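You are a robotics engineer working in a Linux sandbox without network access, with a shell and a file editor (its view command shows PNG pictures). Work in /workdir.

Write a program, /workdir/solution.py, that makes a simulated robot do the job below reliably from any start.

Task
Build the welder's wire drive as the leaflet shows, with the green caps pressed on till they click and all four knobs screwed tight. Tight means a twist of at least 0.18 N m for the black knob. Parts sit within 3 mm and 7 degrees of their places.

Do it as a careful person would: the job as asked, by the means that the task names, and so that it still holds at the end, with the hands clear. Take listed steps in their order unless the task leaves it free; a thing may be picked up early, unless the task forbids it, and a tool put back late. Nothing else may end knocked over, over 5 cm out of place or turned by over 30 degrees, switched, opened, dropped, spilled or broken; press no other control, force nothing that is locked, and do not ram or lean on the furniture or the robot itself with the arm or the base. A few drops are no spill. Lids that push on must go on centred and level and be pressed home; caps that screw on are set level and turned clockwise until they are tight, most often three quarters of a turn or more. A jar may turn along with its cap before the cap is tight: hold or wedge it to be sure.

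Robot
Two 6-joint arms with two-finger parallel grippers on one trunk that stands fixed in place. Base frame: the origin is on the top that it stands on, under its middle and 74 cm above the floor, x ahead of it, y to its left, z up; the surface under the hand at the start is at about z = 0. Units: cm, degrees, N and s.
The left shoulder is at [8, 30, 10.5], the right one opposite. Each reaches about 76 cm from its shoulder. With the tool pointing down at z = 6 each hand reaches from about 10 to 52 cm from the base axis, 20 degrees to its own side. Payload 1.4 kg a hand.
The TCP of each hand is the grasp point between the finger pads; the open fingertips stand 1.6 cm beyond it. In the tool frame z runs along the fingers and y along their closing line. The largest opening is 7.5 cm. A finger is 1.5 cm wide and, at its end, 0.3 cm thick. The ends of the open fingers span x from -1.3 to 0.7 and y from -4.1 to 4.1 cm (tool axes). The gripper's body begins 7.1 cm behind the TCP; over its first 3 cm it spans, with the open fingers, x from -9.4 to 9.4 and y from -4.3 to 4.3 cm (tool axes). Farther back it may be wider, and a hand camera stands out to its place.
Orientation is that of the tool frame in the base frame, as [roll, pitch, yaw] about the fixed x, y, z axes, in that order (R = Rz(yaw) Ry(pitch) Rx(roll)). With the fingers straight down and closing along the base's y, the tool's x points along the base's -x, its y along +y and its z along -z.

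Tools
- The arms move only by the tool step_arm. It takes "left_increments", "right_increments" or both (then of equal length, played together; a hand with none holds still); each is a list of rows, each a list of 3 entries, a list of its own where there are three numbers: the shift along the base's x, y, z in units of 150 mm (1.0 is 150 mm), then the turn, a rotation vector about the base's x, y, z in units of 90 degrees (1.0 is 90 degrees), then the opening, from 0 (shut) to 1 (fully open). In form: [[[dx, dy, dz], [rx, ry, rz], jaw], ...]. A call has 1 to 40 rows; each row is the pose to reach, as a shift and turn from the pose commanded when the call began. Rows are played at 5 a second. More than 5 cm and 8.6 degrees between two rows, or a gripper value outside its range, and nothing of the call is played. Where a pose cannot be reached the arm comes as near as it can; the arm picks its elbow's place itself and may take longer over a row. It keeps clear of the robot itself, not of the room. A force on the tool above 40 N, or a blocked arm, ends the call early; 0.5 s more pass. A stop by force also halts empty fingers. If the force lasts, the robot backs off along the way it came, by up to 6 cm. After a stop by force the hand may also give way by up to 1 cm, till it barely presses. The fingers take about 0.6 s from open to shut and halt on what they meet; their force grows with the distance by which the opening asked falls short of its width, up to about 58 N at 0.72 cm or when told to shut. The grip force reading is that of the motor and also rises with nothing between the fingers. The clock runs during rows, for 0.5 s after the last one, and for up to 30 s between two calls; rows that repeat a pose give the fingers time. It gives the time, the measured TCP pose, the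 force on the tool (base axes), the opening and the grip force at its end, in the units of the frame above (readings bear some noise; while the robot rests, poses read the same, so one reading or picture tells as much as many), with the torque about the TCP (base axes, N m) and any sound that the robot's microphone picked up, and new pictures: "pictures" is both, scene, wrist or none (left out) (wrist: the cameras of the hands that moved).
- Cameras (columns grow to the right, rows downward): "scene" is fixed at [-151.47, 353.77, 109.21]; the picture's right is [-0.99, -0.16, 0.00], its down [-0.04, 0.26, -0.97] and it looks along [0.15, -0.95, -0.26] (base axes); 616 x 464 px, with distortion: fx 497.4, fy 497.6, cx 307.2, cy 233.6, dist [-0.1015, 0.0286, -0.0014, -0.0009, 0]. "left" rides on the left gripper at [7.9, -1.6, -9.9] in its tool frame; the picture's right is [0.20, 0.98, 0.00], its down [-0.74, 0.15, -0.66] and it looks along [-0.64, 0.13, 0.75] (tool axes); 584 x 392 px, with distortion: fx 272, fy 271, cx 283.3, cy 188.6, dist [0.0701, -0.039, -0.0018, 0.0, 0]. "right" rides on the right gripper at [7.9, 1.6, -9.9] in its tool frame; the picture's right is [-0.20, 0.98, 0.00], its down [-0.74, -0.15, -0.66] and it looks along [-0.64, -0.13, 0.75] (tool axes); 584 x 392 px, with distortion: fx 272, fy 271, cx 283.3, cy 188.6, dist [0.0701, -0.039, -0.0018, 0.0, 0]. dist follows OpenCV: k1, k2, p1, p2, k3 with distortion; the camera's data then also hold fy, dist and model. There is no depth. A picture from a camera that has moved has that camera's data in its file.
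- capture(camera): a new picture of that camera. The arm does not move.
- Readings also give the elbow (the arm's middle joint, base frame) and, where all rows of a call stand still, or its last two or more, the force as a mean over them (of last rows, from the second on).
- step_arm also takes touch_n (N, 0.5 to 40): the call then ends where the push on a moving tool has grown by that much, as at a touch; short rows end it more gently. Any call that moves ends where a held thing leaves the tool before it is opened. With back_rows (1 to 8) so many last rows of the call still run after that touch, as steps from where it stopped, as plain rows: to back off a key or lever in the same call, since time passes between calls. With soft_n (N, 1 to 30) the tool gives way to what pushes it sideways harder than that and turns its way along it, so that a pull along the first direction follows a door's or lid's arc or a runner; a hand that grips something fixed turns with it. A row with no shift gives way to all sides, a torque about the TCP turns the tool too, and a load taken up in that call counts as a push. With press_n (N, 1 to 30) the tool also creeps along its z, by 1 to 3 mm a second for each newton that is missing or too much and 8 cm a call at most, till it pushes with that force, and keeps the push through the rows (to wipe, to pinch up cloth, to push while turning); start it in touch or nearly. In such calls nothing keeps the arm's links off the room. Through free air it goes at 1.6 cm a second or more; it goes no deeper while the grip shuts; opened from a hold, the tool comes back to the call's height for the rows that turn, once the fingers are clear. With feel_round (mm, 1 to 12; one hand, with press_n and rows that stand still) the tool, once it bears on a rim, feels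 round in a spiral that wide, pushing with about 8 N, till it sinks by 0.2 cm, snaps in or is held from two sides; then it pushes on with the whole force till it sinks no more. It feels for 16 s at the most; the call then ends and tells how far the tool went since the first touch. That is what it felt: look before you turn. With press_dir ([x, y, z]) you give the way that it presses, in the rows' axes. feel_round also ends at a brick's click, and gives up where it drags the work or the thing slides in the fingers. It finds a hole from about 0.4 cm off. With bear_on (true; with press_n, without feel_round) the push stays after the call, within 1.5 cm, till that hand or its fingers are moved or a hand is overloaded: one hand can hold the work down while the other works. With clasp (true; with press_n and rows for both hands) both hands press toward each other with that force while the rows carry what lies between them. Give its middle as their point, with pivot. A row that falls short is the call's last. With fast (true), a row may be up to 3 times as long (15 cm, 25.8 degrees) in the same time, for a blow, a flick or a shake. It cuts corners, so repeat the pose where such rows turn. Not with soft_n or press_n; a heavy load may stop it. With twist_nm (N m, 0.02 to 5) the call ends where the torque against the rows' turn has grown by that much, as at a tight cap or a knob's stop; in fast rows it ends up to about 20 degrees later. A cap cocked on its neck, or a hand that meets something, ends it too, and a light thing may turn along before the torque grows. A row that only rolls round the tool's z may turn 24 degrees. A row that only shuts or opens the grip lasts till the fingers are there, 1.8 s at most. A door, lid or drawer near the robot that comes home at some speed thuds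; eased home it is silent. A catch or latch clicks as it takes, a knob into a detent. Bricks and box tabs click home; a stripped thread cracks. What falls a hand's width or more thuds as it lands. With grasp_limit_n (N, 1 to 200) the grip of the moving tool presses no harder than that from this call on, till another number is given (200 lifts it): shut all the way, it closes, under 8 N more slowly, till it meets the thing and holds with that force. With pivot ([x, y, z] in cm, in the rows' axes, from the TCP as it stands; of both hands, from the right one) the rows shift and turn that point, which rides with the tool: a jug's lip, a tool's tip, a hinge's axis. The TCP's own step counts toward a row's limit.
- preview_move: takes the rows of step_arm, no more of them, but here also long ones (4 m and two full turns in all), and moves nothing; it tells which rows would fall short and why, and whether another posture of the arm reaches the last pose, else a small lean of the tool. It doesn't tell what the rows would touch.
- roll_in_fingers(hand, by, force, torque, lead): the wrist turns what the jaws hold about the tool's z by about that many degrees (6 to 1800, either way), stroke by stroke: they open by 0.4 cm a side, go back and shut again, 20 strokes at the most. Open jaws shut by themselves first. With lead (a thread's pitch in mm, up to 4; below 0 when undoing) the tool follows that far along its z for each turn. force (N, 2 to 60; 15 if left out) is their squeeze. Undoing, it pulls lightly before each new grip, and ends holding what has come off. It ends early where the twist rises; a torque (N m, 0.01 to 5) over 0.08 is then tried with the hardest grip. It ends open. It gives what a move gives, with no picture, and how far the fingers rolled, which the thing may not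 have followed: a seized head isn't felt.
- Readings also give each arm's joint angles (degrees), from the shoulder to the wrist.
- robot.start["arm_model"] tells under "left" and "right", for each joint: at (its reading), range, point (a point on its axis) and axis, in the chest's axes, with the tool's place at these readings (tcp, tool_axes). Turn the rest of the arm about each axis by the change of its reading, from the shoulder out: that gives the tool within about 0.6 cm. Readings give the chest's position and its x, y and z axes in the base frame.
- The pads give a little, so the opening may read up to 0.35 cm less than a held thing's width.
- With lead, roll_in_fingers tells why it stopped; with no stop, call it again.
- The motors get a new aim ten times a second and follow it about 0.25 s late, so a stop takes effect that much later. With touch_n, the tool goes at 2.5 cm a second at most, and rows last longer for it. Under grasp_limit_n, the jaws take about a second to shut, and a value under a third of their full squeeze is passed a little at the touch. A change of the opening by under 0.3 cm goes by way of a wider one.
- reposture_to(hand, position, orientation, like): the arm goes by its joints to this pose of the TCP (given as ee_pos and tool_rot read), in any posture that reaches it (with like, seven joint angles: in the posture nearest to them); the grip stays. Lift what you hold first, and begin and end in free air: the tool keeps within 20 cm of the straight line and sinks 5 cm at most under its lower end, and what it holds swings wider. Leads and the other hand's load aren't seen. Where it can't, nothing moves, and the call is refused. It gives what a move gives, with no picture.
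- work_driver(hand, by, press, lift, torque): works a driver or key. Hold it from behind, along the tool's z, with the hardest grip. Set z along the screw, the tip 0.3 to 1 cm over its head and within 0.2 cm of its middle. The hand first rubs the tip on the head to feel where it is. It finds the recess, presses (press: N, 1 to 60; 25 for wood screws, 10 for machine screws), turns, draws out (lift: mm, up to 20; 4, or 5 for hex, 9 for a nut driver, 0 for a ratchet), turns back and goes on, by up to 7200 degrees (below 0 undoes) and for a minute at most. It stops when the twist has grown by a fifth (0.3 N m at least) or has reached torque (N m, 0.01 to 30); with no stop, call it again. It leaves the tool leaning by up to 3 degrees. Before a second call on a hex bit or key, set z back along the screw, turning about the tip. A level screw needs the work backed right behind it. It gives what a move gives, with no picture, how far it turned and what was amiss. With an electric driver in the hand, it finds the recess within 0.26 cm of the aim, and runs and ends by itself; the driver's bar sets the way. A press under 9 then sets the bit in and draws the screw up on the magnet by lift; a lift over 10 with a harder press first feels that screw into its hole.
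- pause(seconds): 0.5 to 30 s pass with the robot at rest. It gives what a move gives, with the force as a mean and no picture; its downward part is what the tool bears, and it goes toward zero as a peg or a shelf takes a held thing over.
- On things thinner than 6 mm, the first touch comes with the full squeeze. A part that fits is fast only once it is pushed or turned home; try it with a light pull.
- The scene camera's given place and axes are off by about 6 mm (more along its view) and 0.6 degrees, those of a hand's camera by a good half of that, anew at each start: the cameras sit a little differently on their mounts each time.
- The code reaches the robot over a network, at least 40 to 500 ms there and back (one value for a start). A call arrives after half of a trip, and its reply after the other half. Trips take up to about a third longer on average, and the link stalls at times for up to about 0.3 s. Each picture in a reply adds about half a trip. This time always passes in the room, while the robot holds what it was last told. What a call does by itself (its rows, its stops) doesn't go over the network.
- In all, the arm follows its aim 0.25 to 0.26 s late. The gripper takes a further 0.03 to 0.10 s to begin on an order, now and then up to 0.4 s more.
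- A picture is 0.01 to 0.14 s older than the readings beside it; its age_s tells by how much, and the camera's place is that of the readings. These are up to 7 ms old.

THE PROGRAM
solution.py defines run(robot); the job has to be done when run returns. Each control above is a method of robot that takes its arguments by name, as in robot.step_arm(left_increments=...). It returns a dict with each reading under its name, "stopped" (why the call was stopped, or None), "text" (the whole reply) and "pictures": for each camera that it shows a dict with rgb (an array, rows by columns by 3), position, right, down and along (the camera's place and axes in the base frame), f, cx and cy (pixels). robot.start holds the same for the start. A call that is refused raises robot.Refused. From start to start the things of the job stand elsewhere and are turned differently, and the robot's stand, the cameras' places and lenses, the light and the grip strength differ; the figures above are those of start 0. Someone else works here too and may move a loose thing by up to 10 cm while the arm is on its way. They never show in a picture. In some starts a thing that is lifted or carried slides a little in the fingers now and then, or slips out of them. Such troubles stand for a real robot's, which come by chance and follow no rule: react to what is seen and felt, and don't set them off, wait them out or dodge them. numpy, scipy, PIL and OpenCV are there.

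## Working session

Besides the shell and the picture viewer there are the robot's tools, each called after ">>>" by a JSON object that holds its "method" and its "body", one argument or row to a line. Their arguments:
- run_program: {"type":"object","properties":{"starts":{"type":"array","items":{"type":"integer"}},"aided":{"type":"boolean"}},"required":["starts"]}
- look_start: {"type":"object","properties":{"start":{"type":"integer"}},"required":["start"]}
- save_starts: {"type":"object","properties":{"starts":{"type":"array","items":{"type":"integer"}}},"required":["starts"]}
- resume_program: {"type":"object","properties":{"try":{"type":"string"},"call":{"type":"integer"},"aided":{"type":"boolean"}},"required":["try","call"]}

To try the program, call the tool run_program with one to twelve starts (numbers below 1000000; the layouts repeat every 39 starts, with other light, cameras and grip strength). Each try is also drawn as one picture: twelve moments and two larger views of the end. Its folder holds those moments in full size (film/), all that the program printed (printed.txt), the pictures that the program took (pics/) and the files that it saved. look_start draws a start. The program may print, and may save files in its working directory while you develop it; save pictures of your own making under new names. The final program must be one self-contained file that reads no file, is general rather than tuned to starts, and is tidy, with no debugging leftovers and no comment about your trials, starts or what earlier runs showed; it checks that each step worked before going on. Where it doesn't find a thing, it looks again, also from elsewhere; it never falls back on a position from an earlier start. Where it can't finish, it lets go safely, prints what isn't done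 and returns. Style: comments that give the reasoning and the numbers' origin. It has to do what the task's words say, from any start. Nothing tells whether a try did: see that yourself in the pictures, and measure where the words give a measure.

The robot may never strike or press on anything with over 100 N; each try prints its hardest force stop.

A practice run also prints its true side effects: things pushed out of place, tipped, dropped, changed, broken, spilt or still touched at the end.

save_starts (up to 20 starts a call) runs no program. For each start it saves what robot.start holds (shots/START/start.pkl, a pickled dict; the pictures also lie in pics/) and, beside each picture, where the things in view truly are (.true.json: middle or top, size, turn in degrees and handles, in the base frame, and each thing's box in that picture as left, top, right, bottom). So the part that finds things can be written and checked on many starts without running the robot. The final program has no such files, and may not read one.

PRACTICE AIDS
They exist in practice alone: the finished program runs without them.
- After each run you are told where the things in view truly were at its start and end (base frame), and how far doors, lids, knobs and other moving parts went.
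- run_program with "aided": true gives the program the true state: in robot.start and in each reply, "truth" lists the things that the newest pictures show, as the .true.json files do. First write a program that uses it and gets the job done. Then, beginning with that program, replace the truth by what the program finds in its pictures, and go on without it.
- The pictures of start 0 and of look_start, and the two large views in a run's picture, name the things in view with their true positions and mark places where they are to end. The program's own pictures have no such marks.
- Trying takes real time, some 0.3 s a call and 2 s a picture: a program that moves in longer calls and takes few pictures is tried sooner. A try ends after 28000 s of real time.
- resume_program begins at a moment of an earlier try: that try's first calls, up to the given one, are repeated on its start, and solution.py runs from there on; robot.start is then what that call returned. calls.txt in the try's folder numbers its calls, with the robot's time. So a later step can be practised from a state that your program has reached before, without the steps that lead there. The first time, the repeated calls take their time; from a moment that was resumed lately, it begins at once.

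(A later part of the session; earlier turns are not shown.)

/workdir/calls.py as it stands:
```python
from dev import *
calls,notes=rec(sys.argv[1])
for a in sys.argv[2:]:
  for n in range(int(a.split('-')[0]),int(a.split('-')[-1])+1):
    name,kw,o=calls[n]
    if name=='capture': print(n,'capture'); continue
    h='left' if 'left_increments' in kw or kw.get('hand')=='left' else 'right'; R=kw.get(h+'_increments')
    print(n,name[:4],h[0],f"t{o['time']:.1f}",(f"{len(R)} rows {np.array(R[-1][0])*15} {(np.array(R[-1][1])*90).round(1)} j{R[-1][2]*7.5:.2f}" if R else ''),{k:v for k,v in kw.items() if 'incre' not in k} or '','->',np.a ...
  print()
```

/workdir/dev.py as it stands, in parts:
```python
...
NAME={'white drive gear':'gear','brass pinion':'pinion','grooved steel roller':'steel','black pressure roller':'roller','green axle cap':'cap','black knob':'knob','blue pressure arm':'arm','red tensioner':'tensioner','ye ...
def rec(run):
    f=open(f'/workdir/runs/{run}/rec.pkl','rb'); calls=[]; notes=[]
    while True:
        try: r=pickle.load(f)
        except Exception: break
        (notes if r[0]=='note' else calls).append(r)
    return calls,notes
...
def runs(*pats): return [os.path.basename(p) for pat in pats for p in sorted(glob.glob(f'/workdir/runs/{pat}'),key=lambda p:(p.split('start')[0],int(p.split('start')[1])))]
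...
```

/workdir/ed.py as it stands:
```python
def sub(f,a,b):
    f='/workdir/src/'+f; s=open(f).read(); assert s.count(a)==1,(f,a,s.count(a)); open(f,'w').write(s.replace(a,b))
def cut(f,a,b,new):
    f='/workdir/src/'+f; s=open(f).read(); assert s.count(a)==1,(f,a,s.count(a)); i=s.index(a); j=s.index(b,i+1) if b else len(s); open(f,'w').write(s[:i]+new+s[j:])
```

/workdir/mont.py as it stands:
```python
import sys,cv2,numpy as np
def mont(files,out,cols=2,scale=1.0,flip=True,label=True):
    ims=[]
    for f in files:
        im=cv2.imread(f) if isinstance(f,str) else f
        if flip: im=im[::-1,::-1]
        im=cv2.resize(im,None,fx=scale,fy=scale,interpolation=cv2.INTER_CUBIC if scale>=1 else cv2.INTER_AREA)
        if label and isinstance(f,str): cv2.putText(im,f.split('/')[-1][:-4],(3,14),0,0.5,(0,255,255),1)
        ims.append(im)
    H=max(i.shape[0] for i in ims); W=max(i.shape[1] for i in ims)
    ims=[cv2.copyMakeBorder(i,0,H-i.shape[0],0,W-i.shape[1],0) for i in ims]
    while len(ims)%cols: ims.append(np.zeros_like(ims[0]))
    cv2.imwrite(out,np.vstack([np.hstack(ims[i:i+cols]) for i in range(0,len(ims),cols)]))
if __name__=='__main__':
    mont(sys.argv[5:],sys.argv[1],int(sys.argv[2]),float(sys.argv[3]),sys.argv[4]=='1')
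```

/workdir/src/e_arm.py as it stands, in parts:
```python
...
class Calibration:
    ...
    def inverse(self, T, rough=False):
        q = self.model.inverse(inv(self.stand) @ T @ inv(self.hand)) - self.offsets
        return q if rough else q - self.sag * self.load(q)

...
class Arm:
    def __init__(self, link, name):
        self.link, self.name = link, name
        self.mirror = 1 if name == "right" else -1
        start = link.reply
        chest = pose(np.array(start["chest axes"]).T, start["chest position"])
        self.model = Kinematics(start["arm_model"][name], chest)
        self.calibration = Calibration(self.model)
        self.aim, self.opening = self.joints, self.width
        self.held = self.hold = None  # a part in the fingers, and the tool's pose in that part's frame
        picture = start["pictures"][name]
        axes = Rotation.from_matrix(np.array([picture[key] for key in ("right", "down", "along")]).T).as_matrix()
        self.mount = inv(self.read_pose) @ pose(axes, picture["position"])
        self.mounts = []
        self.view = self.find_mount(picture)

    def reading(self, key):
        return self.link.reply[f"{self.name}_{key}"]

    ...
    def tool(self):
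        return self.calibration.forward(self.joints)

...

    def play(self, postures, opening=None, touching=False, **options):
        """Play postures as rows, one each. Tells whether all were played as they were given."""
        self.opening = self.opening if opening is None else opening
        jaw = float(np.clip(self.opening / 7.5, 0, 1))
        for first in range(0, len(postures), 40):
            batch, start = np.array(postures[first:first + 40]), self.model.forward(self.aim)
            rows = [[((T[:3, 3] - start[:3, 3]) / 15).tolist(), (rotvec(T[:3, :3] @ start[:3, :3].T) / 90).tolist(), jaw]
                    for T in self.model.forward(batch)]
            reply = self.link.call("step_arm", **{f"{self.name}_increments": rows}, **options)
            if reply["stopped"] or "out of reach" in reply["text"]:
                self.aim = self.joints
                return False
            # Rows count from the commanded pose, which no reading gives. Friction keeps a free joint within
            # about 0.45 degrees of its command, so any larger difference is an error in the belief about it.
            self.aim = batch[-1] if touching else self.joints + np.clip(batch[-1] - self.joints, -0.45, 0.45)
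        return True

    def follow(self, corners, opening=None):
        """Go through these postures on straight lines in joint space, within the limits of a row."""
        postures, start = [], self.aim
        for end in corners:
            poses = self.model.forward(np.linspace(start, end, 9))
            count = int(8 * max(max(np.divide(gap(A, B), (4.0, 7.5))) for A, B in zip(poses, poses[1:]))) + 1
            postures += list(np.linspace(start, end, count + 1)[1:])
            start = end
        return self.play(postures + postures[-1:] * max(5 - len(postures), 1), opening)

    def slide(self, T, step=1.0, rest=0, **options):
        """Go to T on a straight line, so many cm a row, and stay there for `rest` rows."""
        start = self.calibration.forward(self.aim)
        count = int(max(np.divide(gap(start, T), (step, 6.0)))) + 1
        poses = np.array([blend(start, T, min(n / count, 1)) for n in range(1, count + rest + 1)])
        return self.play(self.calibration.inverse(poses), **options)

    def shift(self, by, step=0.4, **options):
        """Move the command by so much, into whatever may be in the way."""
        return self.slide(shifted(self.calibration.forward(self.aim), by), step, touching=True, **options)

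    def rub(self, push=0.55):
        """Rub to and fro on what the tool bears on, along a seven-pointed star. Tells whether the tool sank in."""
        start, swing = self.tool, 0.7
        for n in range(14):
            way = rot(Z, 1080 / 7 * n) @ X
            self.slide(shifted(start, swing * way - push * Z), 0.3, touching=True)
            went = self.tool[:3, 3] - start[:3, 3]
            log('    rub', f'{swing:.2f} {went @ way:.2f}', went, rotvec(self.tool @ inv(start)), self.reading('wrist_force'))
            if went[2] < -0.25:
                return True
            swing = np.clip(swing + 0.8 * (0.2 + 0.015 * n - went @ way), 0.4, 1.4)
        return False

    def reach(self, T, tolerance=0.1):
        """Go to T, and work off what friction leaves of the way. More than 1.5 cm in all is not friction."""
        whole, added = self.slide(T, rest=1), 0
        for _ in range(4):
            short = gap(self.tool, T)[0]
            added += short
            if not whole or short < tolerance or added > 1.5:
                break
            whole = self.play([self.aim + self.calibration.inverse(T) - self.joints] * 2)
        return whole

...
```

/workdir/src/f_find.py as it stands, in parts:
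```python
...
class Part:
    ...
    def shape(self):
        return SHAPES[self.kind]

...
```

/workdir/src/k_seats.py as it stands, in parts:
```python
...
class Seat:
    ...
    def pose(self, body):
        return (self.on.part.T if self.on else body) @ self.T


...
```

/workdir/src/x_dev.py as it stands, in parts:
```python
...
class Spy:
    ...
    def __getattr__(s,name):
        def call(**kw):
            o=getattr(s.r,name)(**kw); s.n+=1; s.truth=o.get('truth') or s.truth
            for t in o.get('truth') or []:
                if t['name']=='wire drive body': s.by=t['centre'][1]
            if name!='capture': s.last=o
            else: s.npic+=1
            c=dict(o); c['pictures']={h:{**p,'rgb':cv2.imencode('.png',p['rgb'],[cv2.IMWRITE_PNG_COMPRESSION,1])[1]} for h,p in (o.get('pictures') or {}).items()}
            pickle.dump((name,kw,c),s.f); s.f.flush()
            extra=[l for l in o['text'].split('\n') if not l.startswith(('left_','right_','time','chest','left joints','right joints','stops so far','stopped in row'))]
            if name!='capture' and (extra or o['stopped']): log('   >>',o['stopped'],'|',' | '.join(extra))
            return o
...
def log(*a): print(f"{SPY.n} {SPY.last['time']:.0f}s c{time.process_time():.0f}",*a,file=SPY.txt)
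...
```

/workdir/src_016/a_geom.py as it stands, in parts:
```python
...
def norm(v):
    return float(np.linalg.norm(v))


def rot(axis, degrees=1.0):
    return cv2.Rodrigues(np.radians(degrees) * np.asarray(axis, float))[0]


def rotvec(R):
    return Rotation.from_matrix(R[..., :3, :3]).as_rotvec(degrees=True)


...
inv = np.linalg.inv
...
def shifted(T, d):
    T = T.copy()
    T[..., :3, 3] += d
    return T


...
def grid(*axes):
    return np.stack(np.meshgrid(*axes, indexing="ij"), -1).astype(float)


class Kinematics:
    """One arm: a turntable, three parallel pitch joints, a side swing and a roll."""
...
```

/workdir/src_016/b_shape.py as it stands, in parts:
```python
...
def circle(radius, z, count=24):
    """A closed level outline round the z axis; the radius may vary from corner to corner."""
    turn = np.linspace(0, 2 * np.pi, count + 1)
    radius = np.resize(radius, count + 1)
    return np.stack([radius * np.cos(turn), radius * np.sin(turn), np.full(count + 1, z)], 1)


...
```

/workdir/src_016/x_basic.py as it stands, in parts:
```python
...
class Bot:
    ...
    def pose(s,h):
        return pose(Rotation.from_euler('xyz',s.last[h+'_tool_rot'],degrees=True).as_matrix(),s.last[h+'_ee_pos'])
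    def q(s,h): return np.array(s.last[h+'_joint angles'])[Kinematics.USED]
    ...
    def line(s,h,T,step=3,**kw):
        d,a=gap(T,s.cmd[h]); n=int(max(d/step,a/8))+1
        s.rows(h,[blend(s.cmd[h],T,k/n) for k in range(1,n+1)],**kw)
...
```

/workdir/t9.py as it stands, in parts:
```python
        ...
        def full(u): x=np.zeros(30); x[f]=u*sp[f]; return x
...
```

>>> {"method": "run_program", "body": {
  "starts": [13,12,24],
  "aided": true
}}

```text
start 13: the program ran to its end; ended at 833 s after 563 calls; force stops 0; side effects: none; picture: runs/019_start13/film.png
truly, at the start (base frame, cm): white drive gear middle [46.5, 27.8, 1.5], turned -118.0 degrees; grooved steel roller middle [47.6, 17.5, 1.1], turned 20.0 degrees; blue pressure arm middle [27.2, 49.9, 1.7], turned -177.0 degrees; red tensioner middle [25.3, 21.3, 1.9], turned 5.0 degrees; black pressure roller middle [7.8, 15.5, 0.6], turned -68.0 degrees; yellow wire guide middle [15.9, 27.4, 1.4], turned -132.0 degrees; white drive gear middle [22.2, -16.5, 1.5], turned -27.0 degrees; grooved steel roller middle [57.5, -20.2, 0.6], turned -117.0 degrees; blue pressure arm middle [14.2, -25.1, 1.7], turned -102.0 degrees; red tensioner middle [39.3, -30.9, 1.9], turned -138.0 degrees; black pressure roller middle [33.0, -31.9, 1.3], turned -43.0 degrees; yellow wire guide middle [16.9, -1.6, 1.4], turned -72.0 degrees; brass pinion middle [46.3, 45.3, 1.2], turned 71.0 degrees; orange middle guide middle [46.3, -3.1, 1.4], turned 94.0 degrees; black knob middle [25.1, 27.5, 1.8], turned -138.0 degrees; black knob middle [35.0, 34.4, 1.8], turned 123.0 degrees
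truly, at the end (base frame, cm): white drive gear middle [29.3, 8.7, 6.8], turned 14.0 degrees; grooved steel roller middle [29.3, 8.6, 8.0], turned 140.0 degrees; blue pressure arm middle [34.4, 11.0, 7.9], turned -120.0 degrees; red tensioner middle [36.8, 8.6, 7.2], turned -90.0 degrees; black pressure roller middle [33.0, 8.6, 8.0], turned -26.0 degrees; yellow wire guide middle [15.9, 27.4, 1.4], turned -132.0 degrees; white drive gear middle [22.2, -16.5, 1.5], turned -27.0 degrees; grooved steel roller middle [57.5, -20.2, 0.6], turned -117.0 degrees; blue pressure arm middle [14.2, -25.1, 1.7], turned -102.0 degrees; red tensioner middle [39.3, -30.9, 1.9], turned -138.0 degrees; black pressure roller middle [33.0, -31.9, 1.3], turned -43.0 degrees; yellow wire guide middle [31.2, 12.6, 7.6], turned -90.0 degrees; brass pinion middle [26.7, 5.0, 7.4], turned 13.0 degrees; orange middle guide middle [46.3, -3.1, 1.4], turned 94.0 degrees; green axle cap middle [32.9, 8.5, 9.4], turned -109.0 degrees; black knob middle [35.7, 13.2, 10.2], turned -59.0 degrees
ALL DONE

start 12: the program ran to its end; ended at 1347 s after 829 calls; force stops 0; side effects: none; picture: runs/019_start12/film.png
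truly, at the start (base frame, cm): white drive gear middle [37.6, -4.1, 1.5], turned 71.0 degrees; blue pressure arm middle [43.6, -14.6, 2.6], turned -4.0 degrees; red tensioner middle [49.7, -8.5, 1.2], turned 112.0 degrees; yellow wire guide middle [45.1, -21.1, 2.3], turned -135.0 degrees; blue pressure arm middle [46.0, -57.9, 2.6], turned -172.0 degrees; brass pinion middle [17.5, 4.0, 1.2], turned -33.0 degrees; orange middle guide middle [48.2, -53.2, 2.3], turned -84.0 degrees; black knob middle [46.4, 6.8, 0.9], turned 121.0 degrees; black knob middle [48.7, -36.4, 0.9], turned 98.0 degrees; wire drive body middle [33.5, -35.0, 4.9], turned -90.0 degrees; contact tip box middle [53.5, 20.0, 1.4], turned -90.0 degrees; orange spatter blanket middle [24.5, 38.9, 2.3], its own corners [[22.6, 40.0, 0.1], [19.7, 25.6, 2.7], [24.0, 37.9, 6.7], [31.9, 54.5, 0.6]], 24% lying open; leaflet middle [62.5, -35.0, 13.3], turned -90.0 degrees; drive parts board middle [34.5, -10.0, 0.5], turned -90.0 degrees; gas nozzle box middle [61.5, 20.0, 1.8], turned -90.0 degrees; blanket weight middle [32.4, 58.5, 2.3], turned -90.0 degrees
truly, at the end (base frame, cm): wire drive body middle [33.4, -35.0, 4.9], turned -90.0 degrees; orange spatter blanket middle [24.5, 38.9, 2.3], its own corners [[22.6, 40.0, 0.1], [19.7, 25.6, 2.7], [24.0, 37.9, 6.7], [31.9, 54.5, 0.6]], 24% lying open; leaflet middle [62.5, -35.0, 13.3], turned -90.0 degrees
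truly, parts that move: brown carton back bottom flap turns from 90 (shut) to 0 (open) degrees: 0 at the start, 0 to 0 on the way, 0 at the end; brown carton left bottom flap turns from 90 (shut) to 0 (open) degrees: 0 at the start, 0 to 0 on the way, 0 at the end
EXC dev limit

start 24: the program ran to its end; ended at 1265 s after 870 calls; force stops 0; side effects: none; picture: runs/019_start24/film.png
truly, at the start (base frame, cm): grooved steel roller middle [45.7, 14.6, 1.5], turned -91.0 degrees; blue pressure arm middle [37.3, 8.1, 2.6], turned -5.0 degrees; black pressure roller middle [41.5, 26.0, 0.6], turned -17.0 degrees; red tensioner middle [43.7, -36.0, 1.9], turned -21.0 degrees; yellow wire guide middle [41.2, -42.8, 2.3], turned -72.0 degrees; brass pinion middle [52.1, 11.2, 1.2], turned -62.0 degrees; orange middle guide middle [47.3, -14.8, 1.4], turned 138.0 degrees; green axle cap middle [36.4, 23.6, 0.7], turned 28.0 degrees; green axle cap middle [35.5, -53.9, 0.7], turned 63.0 degrees; black knob middle [45.4, -55.1, 0.9], turned 17.0 degrees; drive parts board middle [34.5, -40.0, 0.5], turned -90.0 degrees; wire drive body middle [33.5, -15.0, 4.9], turned -90.0 degrees; contact tip box middle [53.5, 40.0, 1.4], turned -90.0 degrees; drive parts board middle [34.5, 10.0, 0.5], turned -90.0 degrees; leaflet middle [60.6, -15.0, 13.3], turned -90.0 degrees; gas nozzle box middle [61.5, 40.0, 1.8], turned -90.0 degrees
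truly, at the end (base frame, cm): white drive gear middle [29.3, -11.3, 6.8], turned 45.0 degrees; blue pressure arm middle [37.3, 8.1, 2.6], turned -5.0 degrees; yellow wire guide middle [26.1, -1.1, 2.3], turned -110.0 degrees; grooved steel roller middle [29.3, -11.5, 8.0], turned 73.0 degrees; blue pressure arm middle [34.3, -8.9, 7.9], turned -123.0 degrees; red tensioner middle [36.8, -11.4, 7.2], turned -89.0 degrees; black pressure roller middle [32.8, -11.4, 8.0], turned 169.0 degrees; yellow wire guide middle [31.2, -7.4, 7.6], turned -90.0 degrees; black knob middle [35.7, -6.8, 10.2], turned 1.0 degrees; green axle cap middle [32.8, -11.3, 9.4], turned 136.0 degrees; black knob middle [29.3, -11.4, 10.3], turned -45.0 degrees; wire drive body middle [33.4, -15.0, 4.9], turned -90.0 degrees; drive parts board middle [34.5, -40.0, 0.5], turned -90.0 degrees; leaflet middle [61.3, -15.4, 13.3], turned -92.0 degrees
truly, parts that move: brown carton left bottom flap turns from 90 (shut) to 0 (open) degrees: 0 at the start, 0 to 0 on the way, 0 at the end; brown carton back bottom flap turns from 90 (shut) to 0 (open) degrees: 0 at the start, 0 to 0 on the way, 0 at the end
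ALL DONE
```

```bash
cd /workdir; cat > t36.py <<'E'
import re,sys,glob
for f in sorted(glob.glob(f'runs/{sys.argv[1]}/log.txt')):
    s=''; r=0; print(f); line=''
    for l in open(f):
        w=l.split()
        if '   rub ' in l: r+=1; continue
        if r: s+=f'r{r}'+('+ ' if 'felt' in l else '! '); r=0
        if ' fit_in ' in l: print(line); line=f'{w[0]} L{w[7]} '
        if '   down ' in l:
            v=re.findall(r'-?\d+\.\d*',l.split('down')[1])
            if float(v[3])>max(float(v[0])+.55,.28): s+=f'B{float(v[3]):.2f}'
        if ' pull ' in l: line+=f'pull{w[4]} '
        if 'heard' in l: line+=l.split('heard:')[1].strip()+' '
        if 'TRIAL' in l: line+=f'{w[4][:4]}({s}{w[-1]}) '; s=''
        if 'RESULT' in l: line+=s+'R '; s=''
        if 'TROUBLE' in l or 'LOST' in l or 'MOVED' in l: line+=s+f'<{w[0]} '+' '.join(w[3:12]).replace('TROUBLE the ','')+'> '; s=''
    print(line)
E
python t36.py '019*'
```

```text
runs/019_start12/log.txt

42 L0 pini(B2.14r11+ -0.05) pini(B2.10r14! 2.13) pini(B2.07r14! 2.12) pini(B2.10r14! 2.12) pini(B2.11r2+ -0.03) pini(B2.10r14! 2.09) pini(B2.13r2+ 0.01) pini(B2.13r14! 2.12) pini(B2.13r14! 2.11) <224 pinion does not go in> 
243 L1 pini(0.05) pini(B2.21r14! 2.25) pini(B2.18r2+ 0.10) R 
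301 L0 gear(0.14) gear(B2.58r2+ 0.14) gear(B3.76r3+ B2.55r2+ 0.13) R 
356 L8 arm(-0.08) R <374 tensioner is not where it was> 
383 L1 tens(B0.65r14! 0.72) tens(B0.45r12+ 0.02) R 
442 L1 yell(B0.66r12+ -0.02) yell(B0.63r14! 0.66) yell(B0.73r6+ 0.06) yell(B0.74r6+ 0.06) R 
534 L1 stee(B2.60r2+ 0.22) pull0.86 stee(B2.60r2+ 0.18) pull0.82 stee(0.19) pull0.78 R 
584 L7 roll(B2.02r4+ -0.00) roll(B2.02r3+ -0.04) roll(B2.03r6+ -0.03) R 
642 L0 snap cap(B0.77r5+ -0.02) R 
668 L8 knob(B0.51r10+ -0.05) pull0.81 pull0.72 knob(0.06) pull0.51 R 
717 L8 knob(B0.52r10+ 0.18) pull0.70 R 
754 L22 knob(B0.47r14! 0.53) pull0.77 pull0.95 knob(B0.49r14! 0.52) pull0.93 pull0.80 knob(B0.49r1+ 0.01) pull0.63 R <if open('log.txt').read().count('TROUBLE')>TROUBLES: raise RuntimeError('dev limit')> 
runs/019_start13/log.txt

49 L1 pini(0.01) pini(B2.20r1! r1+ 0.03) pini(B2.23r1! r1+ 0.04) R <91 gear is not where it was> <93 gear is not where it was> 
101 L0 gear(B2.48r1! r1! r1! r1+ 0.08) gear(0.05) gear(B2.47r1+ 0.07) R 
153 L1 arm(0.06) R 
175 L1 tens(B0.48r1! r1! r1! r1! r1! r1! r1! r1! r1! r1! r1! r1! r1! r1! 0.42) tens(B0.45r1! r1! r1! r1! r1! r1! r1! r1! r1! r1! r1! r1! r1! r1+ 0.06) R 
233 L1 yell(B0.47r1! r1+ -0.11) yell(B0.57r1! r1! r1! r1! r1! r1! r1! r1! r1! r1! r1! r1! r1! r1! 0.57) yell(B0.65r1! r1+ -0.03) yell(B0.57r1+ -0.00) R 
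300 L1 stee(B2.44r1+ B1.15r1! r1! r1+ 0.06) pull0.61 stee(B2.43r1! r1+ B1.18r1+ 0.09) pull0.84 stee(B2.41r1+ 0.07) pull0.70 R 
363 L7 roll(-0.08) roll(-0.06) roll(-0.05) R 
405 L8 cap(B0.76r1! r1! r1! r1! r1! r1! r1! r1! r1! r1! r1! r1! r1! r1! 0.83) cap(0.41) R snap R 
458 L0 knob(B0.53r1! r1! r1! r1! r1+ 0.11) pull0.67 R 
486 L0 knob(0.06) pull0.86 R 
511 L7 knob(B0.49r1! r1! r1! r1+ 0.01) pull0.82 R 
544 L15 knob(B0.52r1! r1+ 0.07) pull0.32 R 
runs/019_start24/log.txt

78 L1 pini(B2.12r2+ -0.04) pini(B2.13r2+ -0.03) pini(B2.14r14! 2.09) pini(-0.00) pini(B2.12r14! 2.08) pini(B2.07r2+ B0.94r6+ B0.47r3+ -0.05) R 
194 L1 gear(B3.72r8+ r2+ 0.08) gear(B3.70r13+ 0.09) gear(B2.47r2+ 0.09) R 
275 L1 arm(0.11) R 
298 L1 tens(B0.45r14! 0.51) tens(B0.40r10+ 0.02) R 
382 L0 yell(B0.60r14! 0.61) yell(0.16) R 
425 L1 stee(B1.29r2+ 0.08) pull0.70 stee(0.04) pull0.69 stee(0.04) pull0.61 R 
480 L0 roll(B2.03r5+ -0.06) roll(B2.05r14! 2.05) roll(B2.03r5+ -0.05) R 
548 L0 cap(0.20) R snap R 
582 L0 knob(0.12) pull0.75 R 
607 L0 knob(B0.49r14! 0.51) pull0.72 pull0.87 knob(B0.51r9+ 0.05) pull0.73 pull0.81 knob(B0.52r14! 0.59) pull0.70 pull0.76 <685 knob does not go in> 
703 L0 knob(B0.54r2+ 0.05) pull0.58 R 
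734 L15 knob(B0.59r14! 0.57) pull0.77 pull0.86 knob(0.17) pull0.74 R 
806 L0 knob(B0.61r5+ 0.14) pull0.93 pull0.96 knob(B0.54r14! 0.55) pull0.55 pull0.76 knob(0.09) pull0.76 R 
```

```bash
cd /workdir && grep -h ">>" runs/019_start13/log.txt | sed 's/.*>>//' | cut -c1-120 | sort | uniq -c | sort -rn | head -4; python - <<'E'
import re,glob,numpy as np,cv2
from mont import mont
ims=[]
for f in sorted(glob.glob('runs/019*/log.txt')):
    P=[];kind=''
    for l in open(f):
        w=l.split()
        if ' approach ' in l: kind=w[4]
        if '>>' in l: continue
        if '   rub ' in l: P.append([float(x) for x in re.findall(r'-?\d+\.\d*',l.split('rub')[1])]); continue
        if len(P)>=9:
            P=np.array(P); im=np.full((200,200,3),255,'uint8'); cv2.circle(im,(100,100),30,(200,200,200)); cv2.circle(im,(100,100),60,(200,200,200))
            cv2.polylines(im,[np.vstack([(100,100),100+P[:,2:4]*150]).astype(np.int32)],False,(200,0,0),1,cv2.LINE_AA)
            cv2.putText(im,f"{f[14:-8]}:{w[0]} {kind} {'ok' if 'felt' in l else 'NO'}",(2,12),0,.45,(0,0,0)); cv2.putText(im,f"sw{P[-4:,0].mean():.2f} Fz{P[:,10].mean():.1f} rot{np.abs(P[:,5:7]).max():.1f}",(2,194),0,.45,(0,0,0)); ims.append(im)
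        P=[]
mont(ims[:32],'pics/m.png',8,1,False)
E
```

```text
    473  None | head pan, tilt: [6.8, 54.6]
      1  None | head pan, tilt: [6.8, 54.6] | heard: snap
```

View /workdir/pics/m.png

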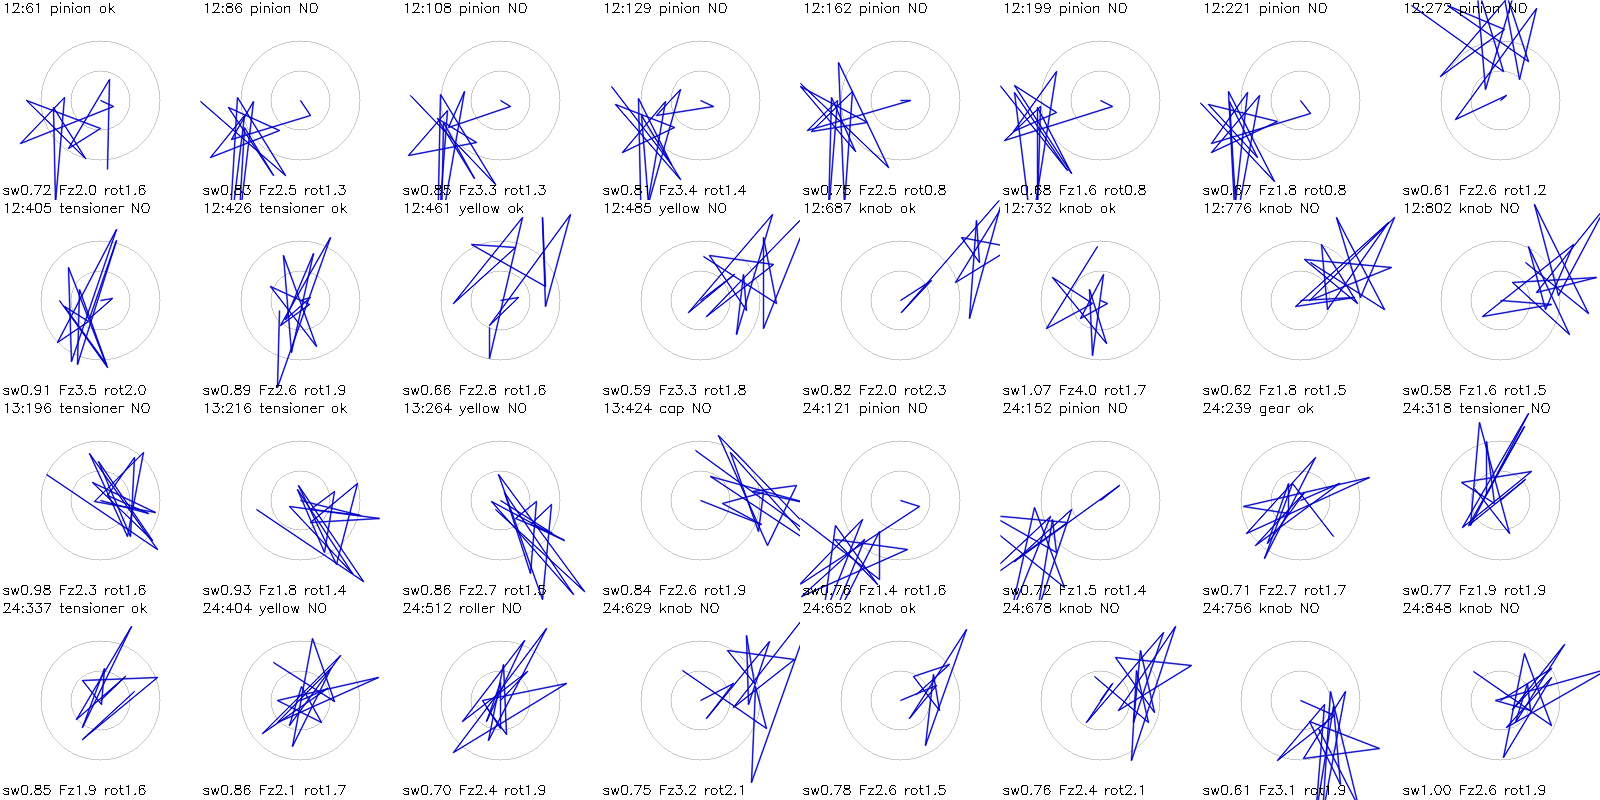

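```bash
cd /workdir && sed -i "s/'left_','right_','time',/'left_','right_','head pan','time',/" src/x_dev.py && cat > t37.py <<'E'
"""exact command against readings"""
from dev import *
import matplotlib; matplotlib.use('Agg'); import matplotlib.pyplot as plt
fig,ax=plt.subplots(6,3,figsize=(17,9))
for col,(run,h) in enumerate((('019_start12','right'),('019_start13','left'),('019_start24','right'))):
    calls,_=rec(run); st=calls[0][2]; K=Kinematics(st['arm_model'][h],pose(np.array(st['chest axes']).T,st['chest position']))
    rp=lambda o:pose(Rotation.from_euler('xyz',o[h+'_tool_rot'],degrees=True).as_matrix(),o[h+'_ee_pos'])
    C=rp(st); L=[]
    for n,(name,kw,o) in enumerate(calls):
        if name!='step_arm' or h+'_increments' not in kw: continue
        r=kw[h+'_increments'][-1]; q0=K.inverse(C); C=pose(rot(np.array(r[1])*90)@C[:3,:3],C[:3,3]+np.array(r[0])*15)
        if o['stopped'] or 'out of reach' in o['text']: C=rp(o); print(run,n,o['stopped']); [a.axvline(n,c='k',lw=.5) for a in ax[:,col]]; continue
        L.append((n,*(K.inverse(C)-K.inverse(rp(o))),*(K.inverse(C)-q0)))
    L=np.array(L)
    for j in range(6):
        big=abs(L[:,7:]).max(1)>6
        ax[j,col].scatter(L[:,0],L[:,1+j],c=np.where(L[:,7+j]>0,'r','b'),s=np.where(big,14,1)); ax[j,col].set_ylim(-2,2); ax[j,col].grid()
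plt.tight_layout(); plt.savefig('pics/m.png',dpi=85)
E
python t37.py
```

```text
Traceback (most recent call last):
  File "/workdir/t37.py", line 3, in <module>
    import matplotlib; matplotlib.use('Agg'); import matplotlib.pyplot as plt
    ^^^^^^^^^^^^^^^^^
ModuleNotFoundError: No module named 'matplotlib'
```

View /workdir/pics/m.png

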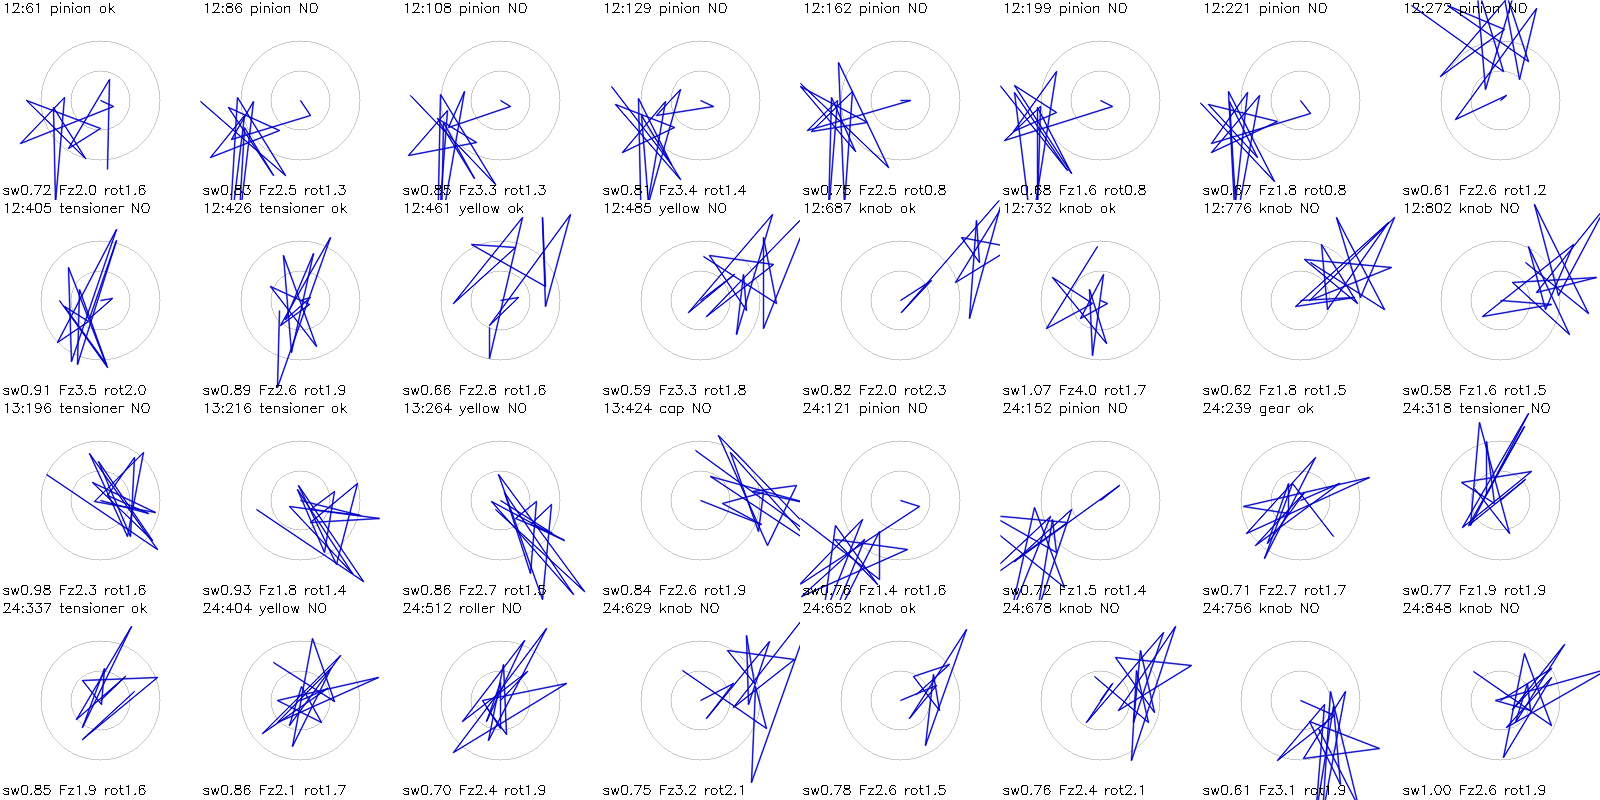

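```bash
cd /workdir && rm pics/m.png; cat > t37.py <<'E'
"""exact command against readings, after fitting the unknown first command"""
from dev import *
def series(run,h):
    calls,_=rec(run); st=calls[0][2]; K=Kinematics(st['arm_model'][h],pose(np.array(st['chest axes']).T,st['chest position']))
    rp=lambda o:pose(Rotation.from_euler('xyz',o[h+'_tool_rot'],degrees=True).as_matrix(),o[h+'_ee_pos'])
    C=rp(st); N=[];CC=[];RR=[];F=[]
    for n,(name,kw,o) in enumerate(calls):
        if name!='step_arm' or h+'_increments' not in kw: continue
        r=kw[h+'_increments'][-1]; C=pose(rot(np.array(r[1])*90)@C[:3,:3],C[:3,3]+np.array(r[0])*15)
        if o['stopped'] or 'out of reach' in o['text']: print(run,n,o['stopped']); break
        N.append(n); CC.append(C); RR.append(rp(o)); F.append(o[h+'_wrist_force']+o[h+'_torque'])
    CC=np.array(CC); Q=K.inverse(np.array(RR))
    def cmd(x): D=shifted(CC,x[:3]); D[:,:3,:3]=D[:,:3,:3]@rot(x[3:]); return K.inverse(D)
    x=least_squares(lambda x:(cmd(x)-Q).ravel(),np.zeros(6),loss='cauchy',f_scale=.4).x; print(run,h,'first command off by',x)
    return K,np.array(N),cmd(x),Q,np.array(F)
if __name__=='__main__':
  cols=[]
  for run,h in (('019_start12','right'),('019_start13','left'),('019_start24','right')):
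    K,N,C,Q,F=series(run,h); D=np.diff(C,axis=0,prepend=C[:1]); im=np.full((6*130,560,3),255,'uint8')
    for j in range(6):
        for g in (-1,0,1): cv2.line(im,(0,65+130*j-45*g),(560,65+130*j-45*g),(200,200,200) if g else (0,0,0))
        for n,c,q,d in zip(N,C,Q,D): cv2.circle(im,(int(n/N[-1]*550),int(65+130*j-45*np.clip(c[j]-q[j],-1.4,1.4))),3 if abs(d).max()>6 else 1,(0,0,255) if d[j]>0 else (255,0,0),-1)
    cols.append(im)
  cv2.imwrite('pics/m.png',np.hstack(cols))
E
python t37.py
```

```text
019_start12 right first command off by [-0.07 -0.04  0.09 -0.07 -0.03 -0.  ]
019_start13 left first command off by [-0.02  0.13  0.04  0.04 -0.07  0.03]
019_start24 9 None
019_start24 right first command off by [-0.1  -0.01 -0.08  0.09  0.5   0.07]
```

View /workdir/pics/m.png

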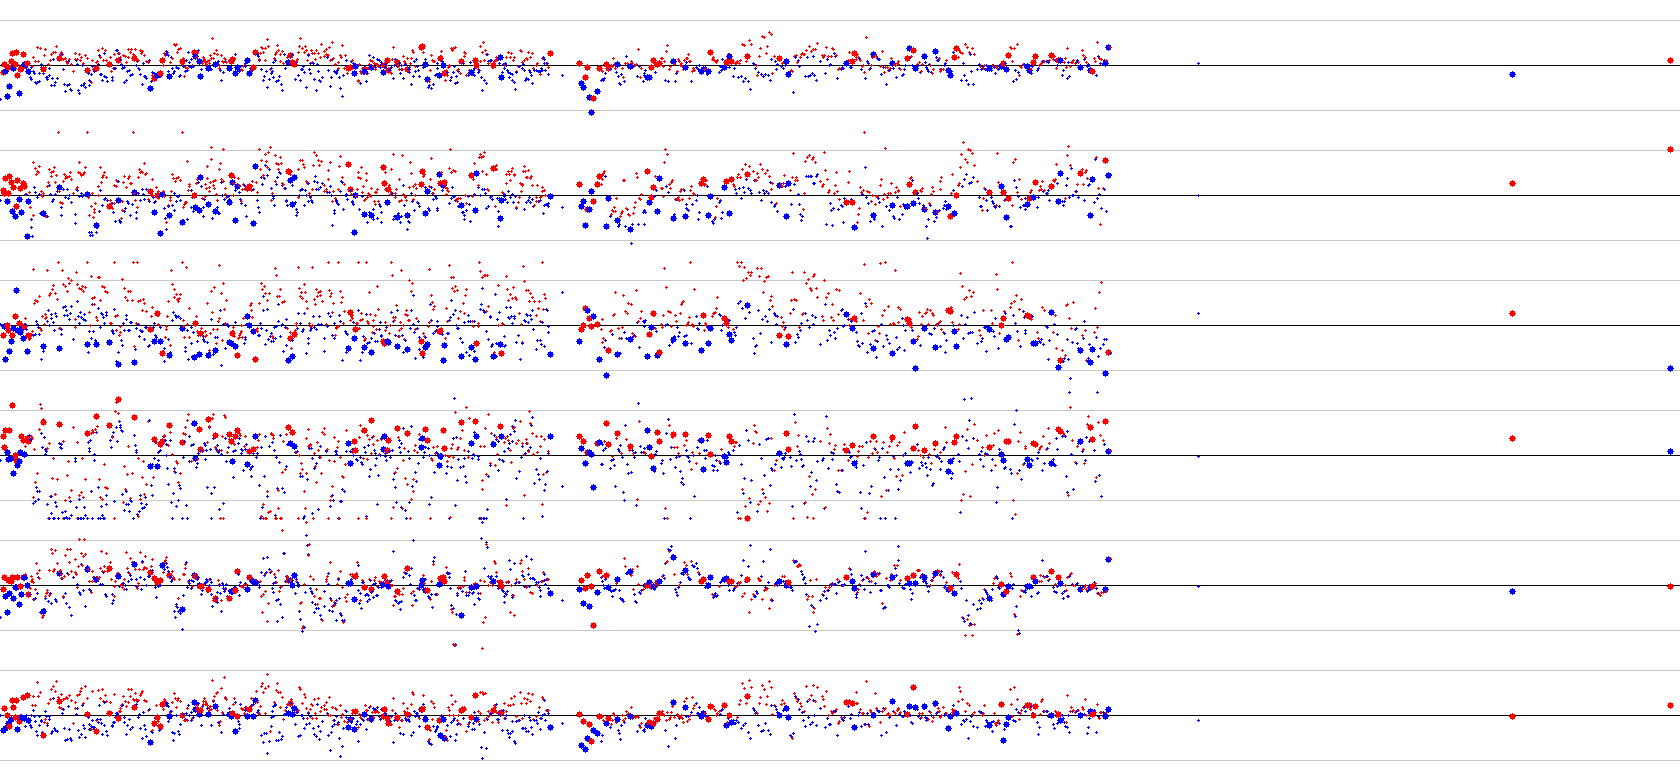

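```bash
cd /workdir && python - <<'E'
from ed import *
import re
sub('e_arm.py',"def play(self, postures, opening=None, touching=False, **options):\n        \"\"\"Play postures as rows, one each. Tells whether all were played as they were given.\"\"\"","def play(self, postures, opening=None, **options):\n        \"\"\"Play postures as rows, and tell whether all were played. Rows count from the last command, the `aim`.\"\"\"")
cut('e_arm.py',"            # Rows count from the commanded pose","        return True\n\n    def follow","            self.aim = batch[-1]\n")
sub('e_arm.py',"        return self.play(postures + postures[-1:] * max(5 - len(postures), 1), opening)\n",'''        whole = self.play(postures + postures[-1:] * max(5 - len(postures), 1), opening)
        # No reading gives the command, but in free air a joint comes to rest within 1.3 degrees of it.
        self.aim = np.clip(self.aim, self.joints - 1.3, self.joints + 1.3)
        return whole
''')
cut('e_arm.py',"    def rub(self","    def reach(",'''    def rub(self):
        """Rub with about 3 N on what the tool bears on, along a growing seven-pointed star. Tells whether it sank in."""
        start, middle, swing = self.tool, -0.65 * Z, 0.6
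        for n in range(16):
            way, radius = rot(Z, 1080 / 7 * n) @ X, 0.17 + 0.015 * n
            self.slide(shifted(start, middle + swing * way), 0.25)
            went = self.tool[:3, 3] - start[:3, 3]
            log('    rub', f'{swing:.2f} {went @ way:.2f}', went, rotvec(self.tool @ inv(start)), self.reading('wrist_force'))
            if went[2] < -0.25:
                return True
            # Friction shortens the strokes and the soft wrist slants them, so the command learns to make up for both.
            swing = np.clip(swing + 0.5 * (radius - went @ way), 0.4, 1.3)
            middle = np.clip(middle - 0.25 * went * [1, 1, 0], -0.65, 0.65)
        return False

''')
for f in ('e_arm.py','l_fitter.py'):
    s=open('src/'+f).read().replace(', touching=True',''); open('src/'+f,'w').write(s)
E
grep -n touching src/[a-w]*.py; cat > t38.py <<'E'
"""t38.py RUNS : things that moved without being held, and large forces"""
from dev import *
for run in runs(*sys.argv[1:]):
    calls,_=rec(run); last={}; out=[]
    for n,c in enumerate(calls):
        for t in c[2].get('truth') or []:
            if t['name'] in NAME: continue
            key=(t['name'],round(t['centre'][1]/25+.1) if 'board' in t['name'] or 'weight' in t['name'] else 0); k=np.r_[t['centre'],(t.get('yaw') or 0)/5]
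            if key in last and .25<abs(k-last[key][1]).max()<12: out.append(f"{t['name']} {last[key][0]}-{n} {k-last[key][1]}"); last[key]=(n,k)
            else: last[key]=(n,last.get(key,(0,k))[1])
    F=[(n,round(norm(c[2][h+'_wrist_force']))) for n,c in enumerate(calls) for h in ('left','right') if c[0]=='step_arm' and h+'_increments' in c[1] and norm(c[2][h+'_wrist_force'])>15]
    print(run,'; '.join(out[:8]),'F',F[:14])
E
python t38.py '019*'; grep -B3 -A2 "not where" runs/019*/log.txt | grep -vE "head pan|STATE|body|^--" | cut -c10-170
```

```text
src/c_models.py:30:    """The whole hand as balls (x, y, z, radius): fine ones on the blades, then COARSE ones behind. Found by touching the table."""
019_start12 blanket weight 1-1 [-7.3  0.8  0.   0. ]; blanket weight 1-2 [ 7.3 -0.8  0.   0. ]; blanket weight 2-2 [-7.3  0.8  0.   0. ]; blanket weight 2-2 [-7.2 -0.8  0.   0. ] F [(201, 15), (274, 15)]
019_start13  F []
019_start24 leaflet 55-56 [ 0.3 -0.1  0.  -0.2]; leaflet 56-57 [ 0.4 -0.3  0.  -0.2] F []
start12/log.txt-372 602s c26   RESULT arm sup 0.60 off 0.07 turn 1.7 TRUE [-0.03 -0.    0.05] tilt 0 yaw -122.0
start12/log.txt:374 608s c27 TROUBLE the tensioner is not where it was
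start12/log.txt-376 616s c28 approach tensioner [  2.09 -75.09   1.07] 0 right cost 4.7 lean 0 score 8.5 [0.22 0.34] False TRUE [ 0.17  0.09 -0.07] tilt 0 yaw 55
start13/log.txt-89 166s c14   RESULT pinion sup 0.53 off 0.06 turn 0.7 
start13/log.txt:91 174s c16 TROUBLE the gear is not where it was
start13/log.txt:93 182s c17 TROUBLE the gear is not where it was
```

```bash
cd /workdir && python calls.py 019_start24 52-58 | cut -c1-200; head -12 runs/019_start24/log.txt | cut -c1-200; python see.py 019_start24 53-60; cp pics/m.png pics/a.png; python see.py 019_start13 91 93 95; cp pics/m.png pics/b.png; python see.py 019_start12 374 376;  python -c "
import cv2,numpy as np
I=[cv2.imread(f'pics/{n}.png')[:392] for n in 'abm']; W=max(i.shape[1] for i in I); cv2.imwrite('pics/m.png',cv2.resize(np.vstack([np.pad(i,((0,0),(0,W-i.shape[1]),(0,0))) for i in I]),None,fx=.8,fy=.8,interpolation=cv2.INTER_AREA))"
```

```text
52 step r t131.3 13 rows [-1.96 22.93 27.21] [ 19.3 -58.8  11.3] j0.50  -> [ 34.02 -30.33  41.6 ] [-179.4   74.1 -179.7] w 0.57 0.0 F [0.7, 0.2, -1.0] [-0.02, 0.0, 0.0] 
53 step l t135.3 16 rows [ 16.71 -18.48 -34.72] [ 10.2  60.3 -17.6] j3.70  -> [50.78 11.5   7.88] [179.8  14.6 160.3] w 3.69 0.0 F [-1.2, 0.2, 1.2] [0.02, 0.0, -0.02] 
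54 capture
55 step l t137.5 5 rows [ 0.53 -0.18 -3.04] [ 0.2  0.6 -0.1] j3.70  -> [51.22 11.35  4.88] [179.7  13.9 160.4] w 3.69 0.1 F [-6.4, 2.8, -1.4] [0.0, -0.02, 0.01] 
56 step l t138.7 3 rows [ 0.41 -0.22 -1.74] [-0. -0.  0.] j3.70  -> [51.91 11.    4.07] [179.8  15.2 160.3] w 3.69 0.0 F [-0.9, 0.8, 2.3] [-0.1, -0.14, 0.0] 
57 step l t139.7 2 rows [-0.16  0.1  -1.01] [0.3 1.  0.1] j3.70  -> [51.66 10.99  2.99] [179.8  14.  160.2] w 3.69 0.1 F [1.2, 0.6, 3.0] [0.05, 0.01, -0.01] 
58 step l t140.7 2 rows [0.1  0.11 0.07] [-0.1 -0.2  0.2] j3.70  -> [51.7  11.06  2.99] [179.8  14.  160.5] w 3.69 0.1 F [1.6, -0.2, 3.2] [0.03, 0.04, -0.02] 

9 19s c2    >> None | right hand out of reach, approached as far as the arm can: row 24 (row 24: joint 4 at its end (1 is at the shoulder); short by 0.3 cm and 1.0 degrees)
10 21s c2    >> None | right hand out of reach, approached as far as the arm can: row 5 (row 5: joint 4 at its end (1 is at the shoulder); short by 1.6 cm and 5.0 degrees)
11 23s c2    >> None | right hand out of reach, approached as far as the arm can: row 2 (row 2: joint 4 at its end (1 is at the shoulder); short by 2.3 cm and 6.0 degrees)
51 127s c15 SURVEY ['right', 'left'] [] 20 21
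51 127s c15 STATE 126.8
54 135s c16 approach pinion [53.45 11.97  1.22] 0 left cost 5.4 lean 15 score 12.6 [0.13 0.09] True TRUE [-0.15 -0.13 -0.02] tilt 0 yaw -62.0
58 141s c16   at grasp [ 0.06 -0.05  0.06]
61 144s c16   hold w 2.10 sup 0.57 0.57 [ 0.06  0.   -0.13] [-0.01  0.    0.04]
63 149s c16   hold w 2.10 sup 0.58 0.59 [-0.01  0.    0.01] [ 0.01 -0.03  0.03]
65 152s c16   set down [15.89  0.06  0.05] [-0.09 -0.01  0.04] [-0.8, 1.4, 4.5]
69 156s c16 STATE 156.5
72 166s c17 approach pinion [15.85  0.25  1.22] 0 right cost 2.5 lean 0 score 13.5 [0.19 0.16] False TRUE [ 0.13 -0.05 -0.02] tilt 0 yaw -114.0
```

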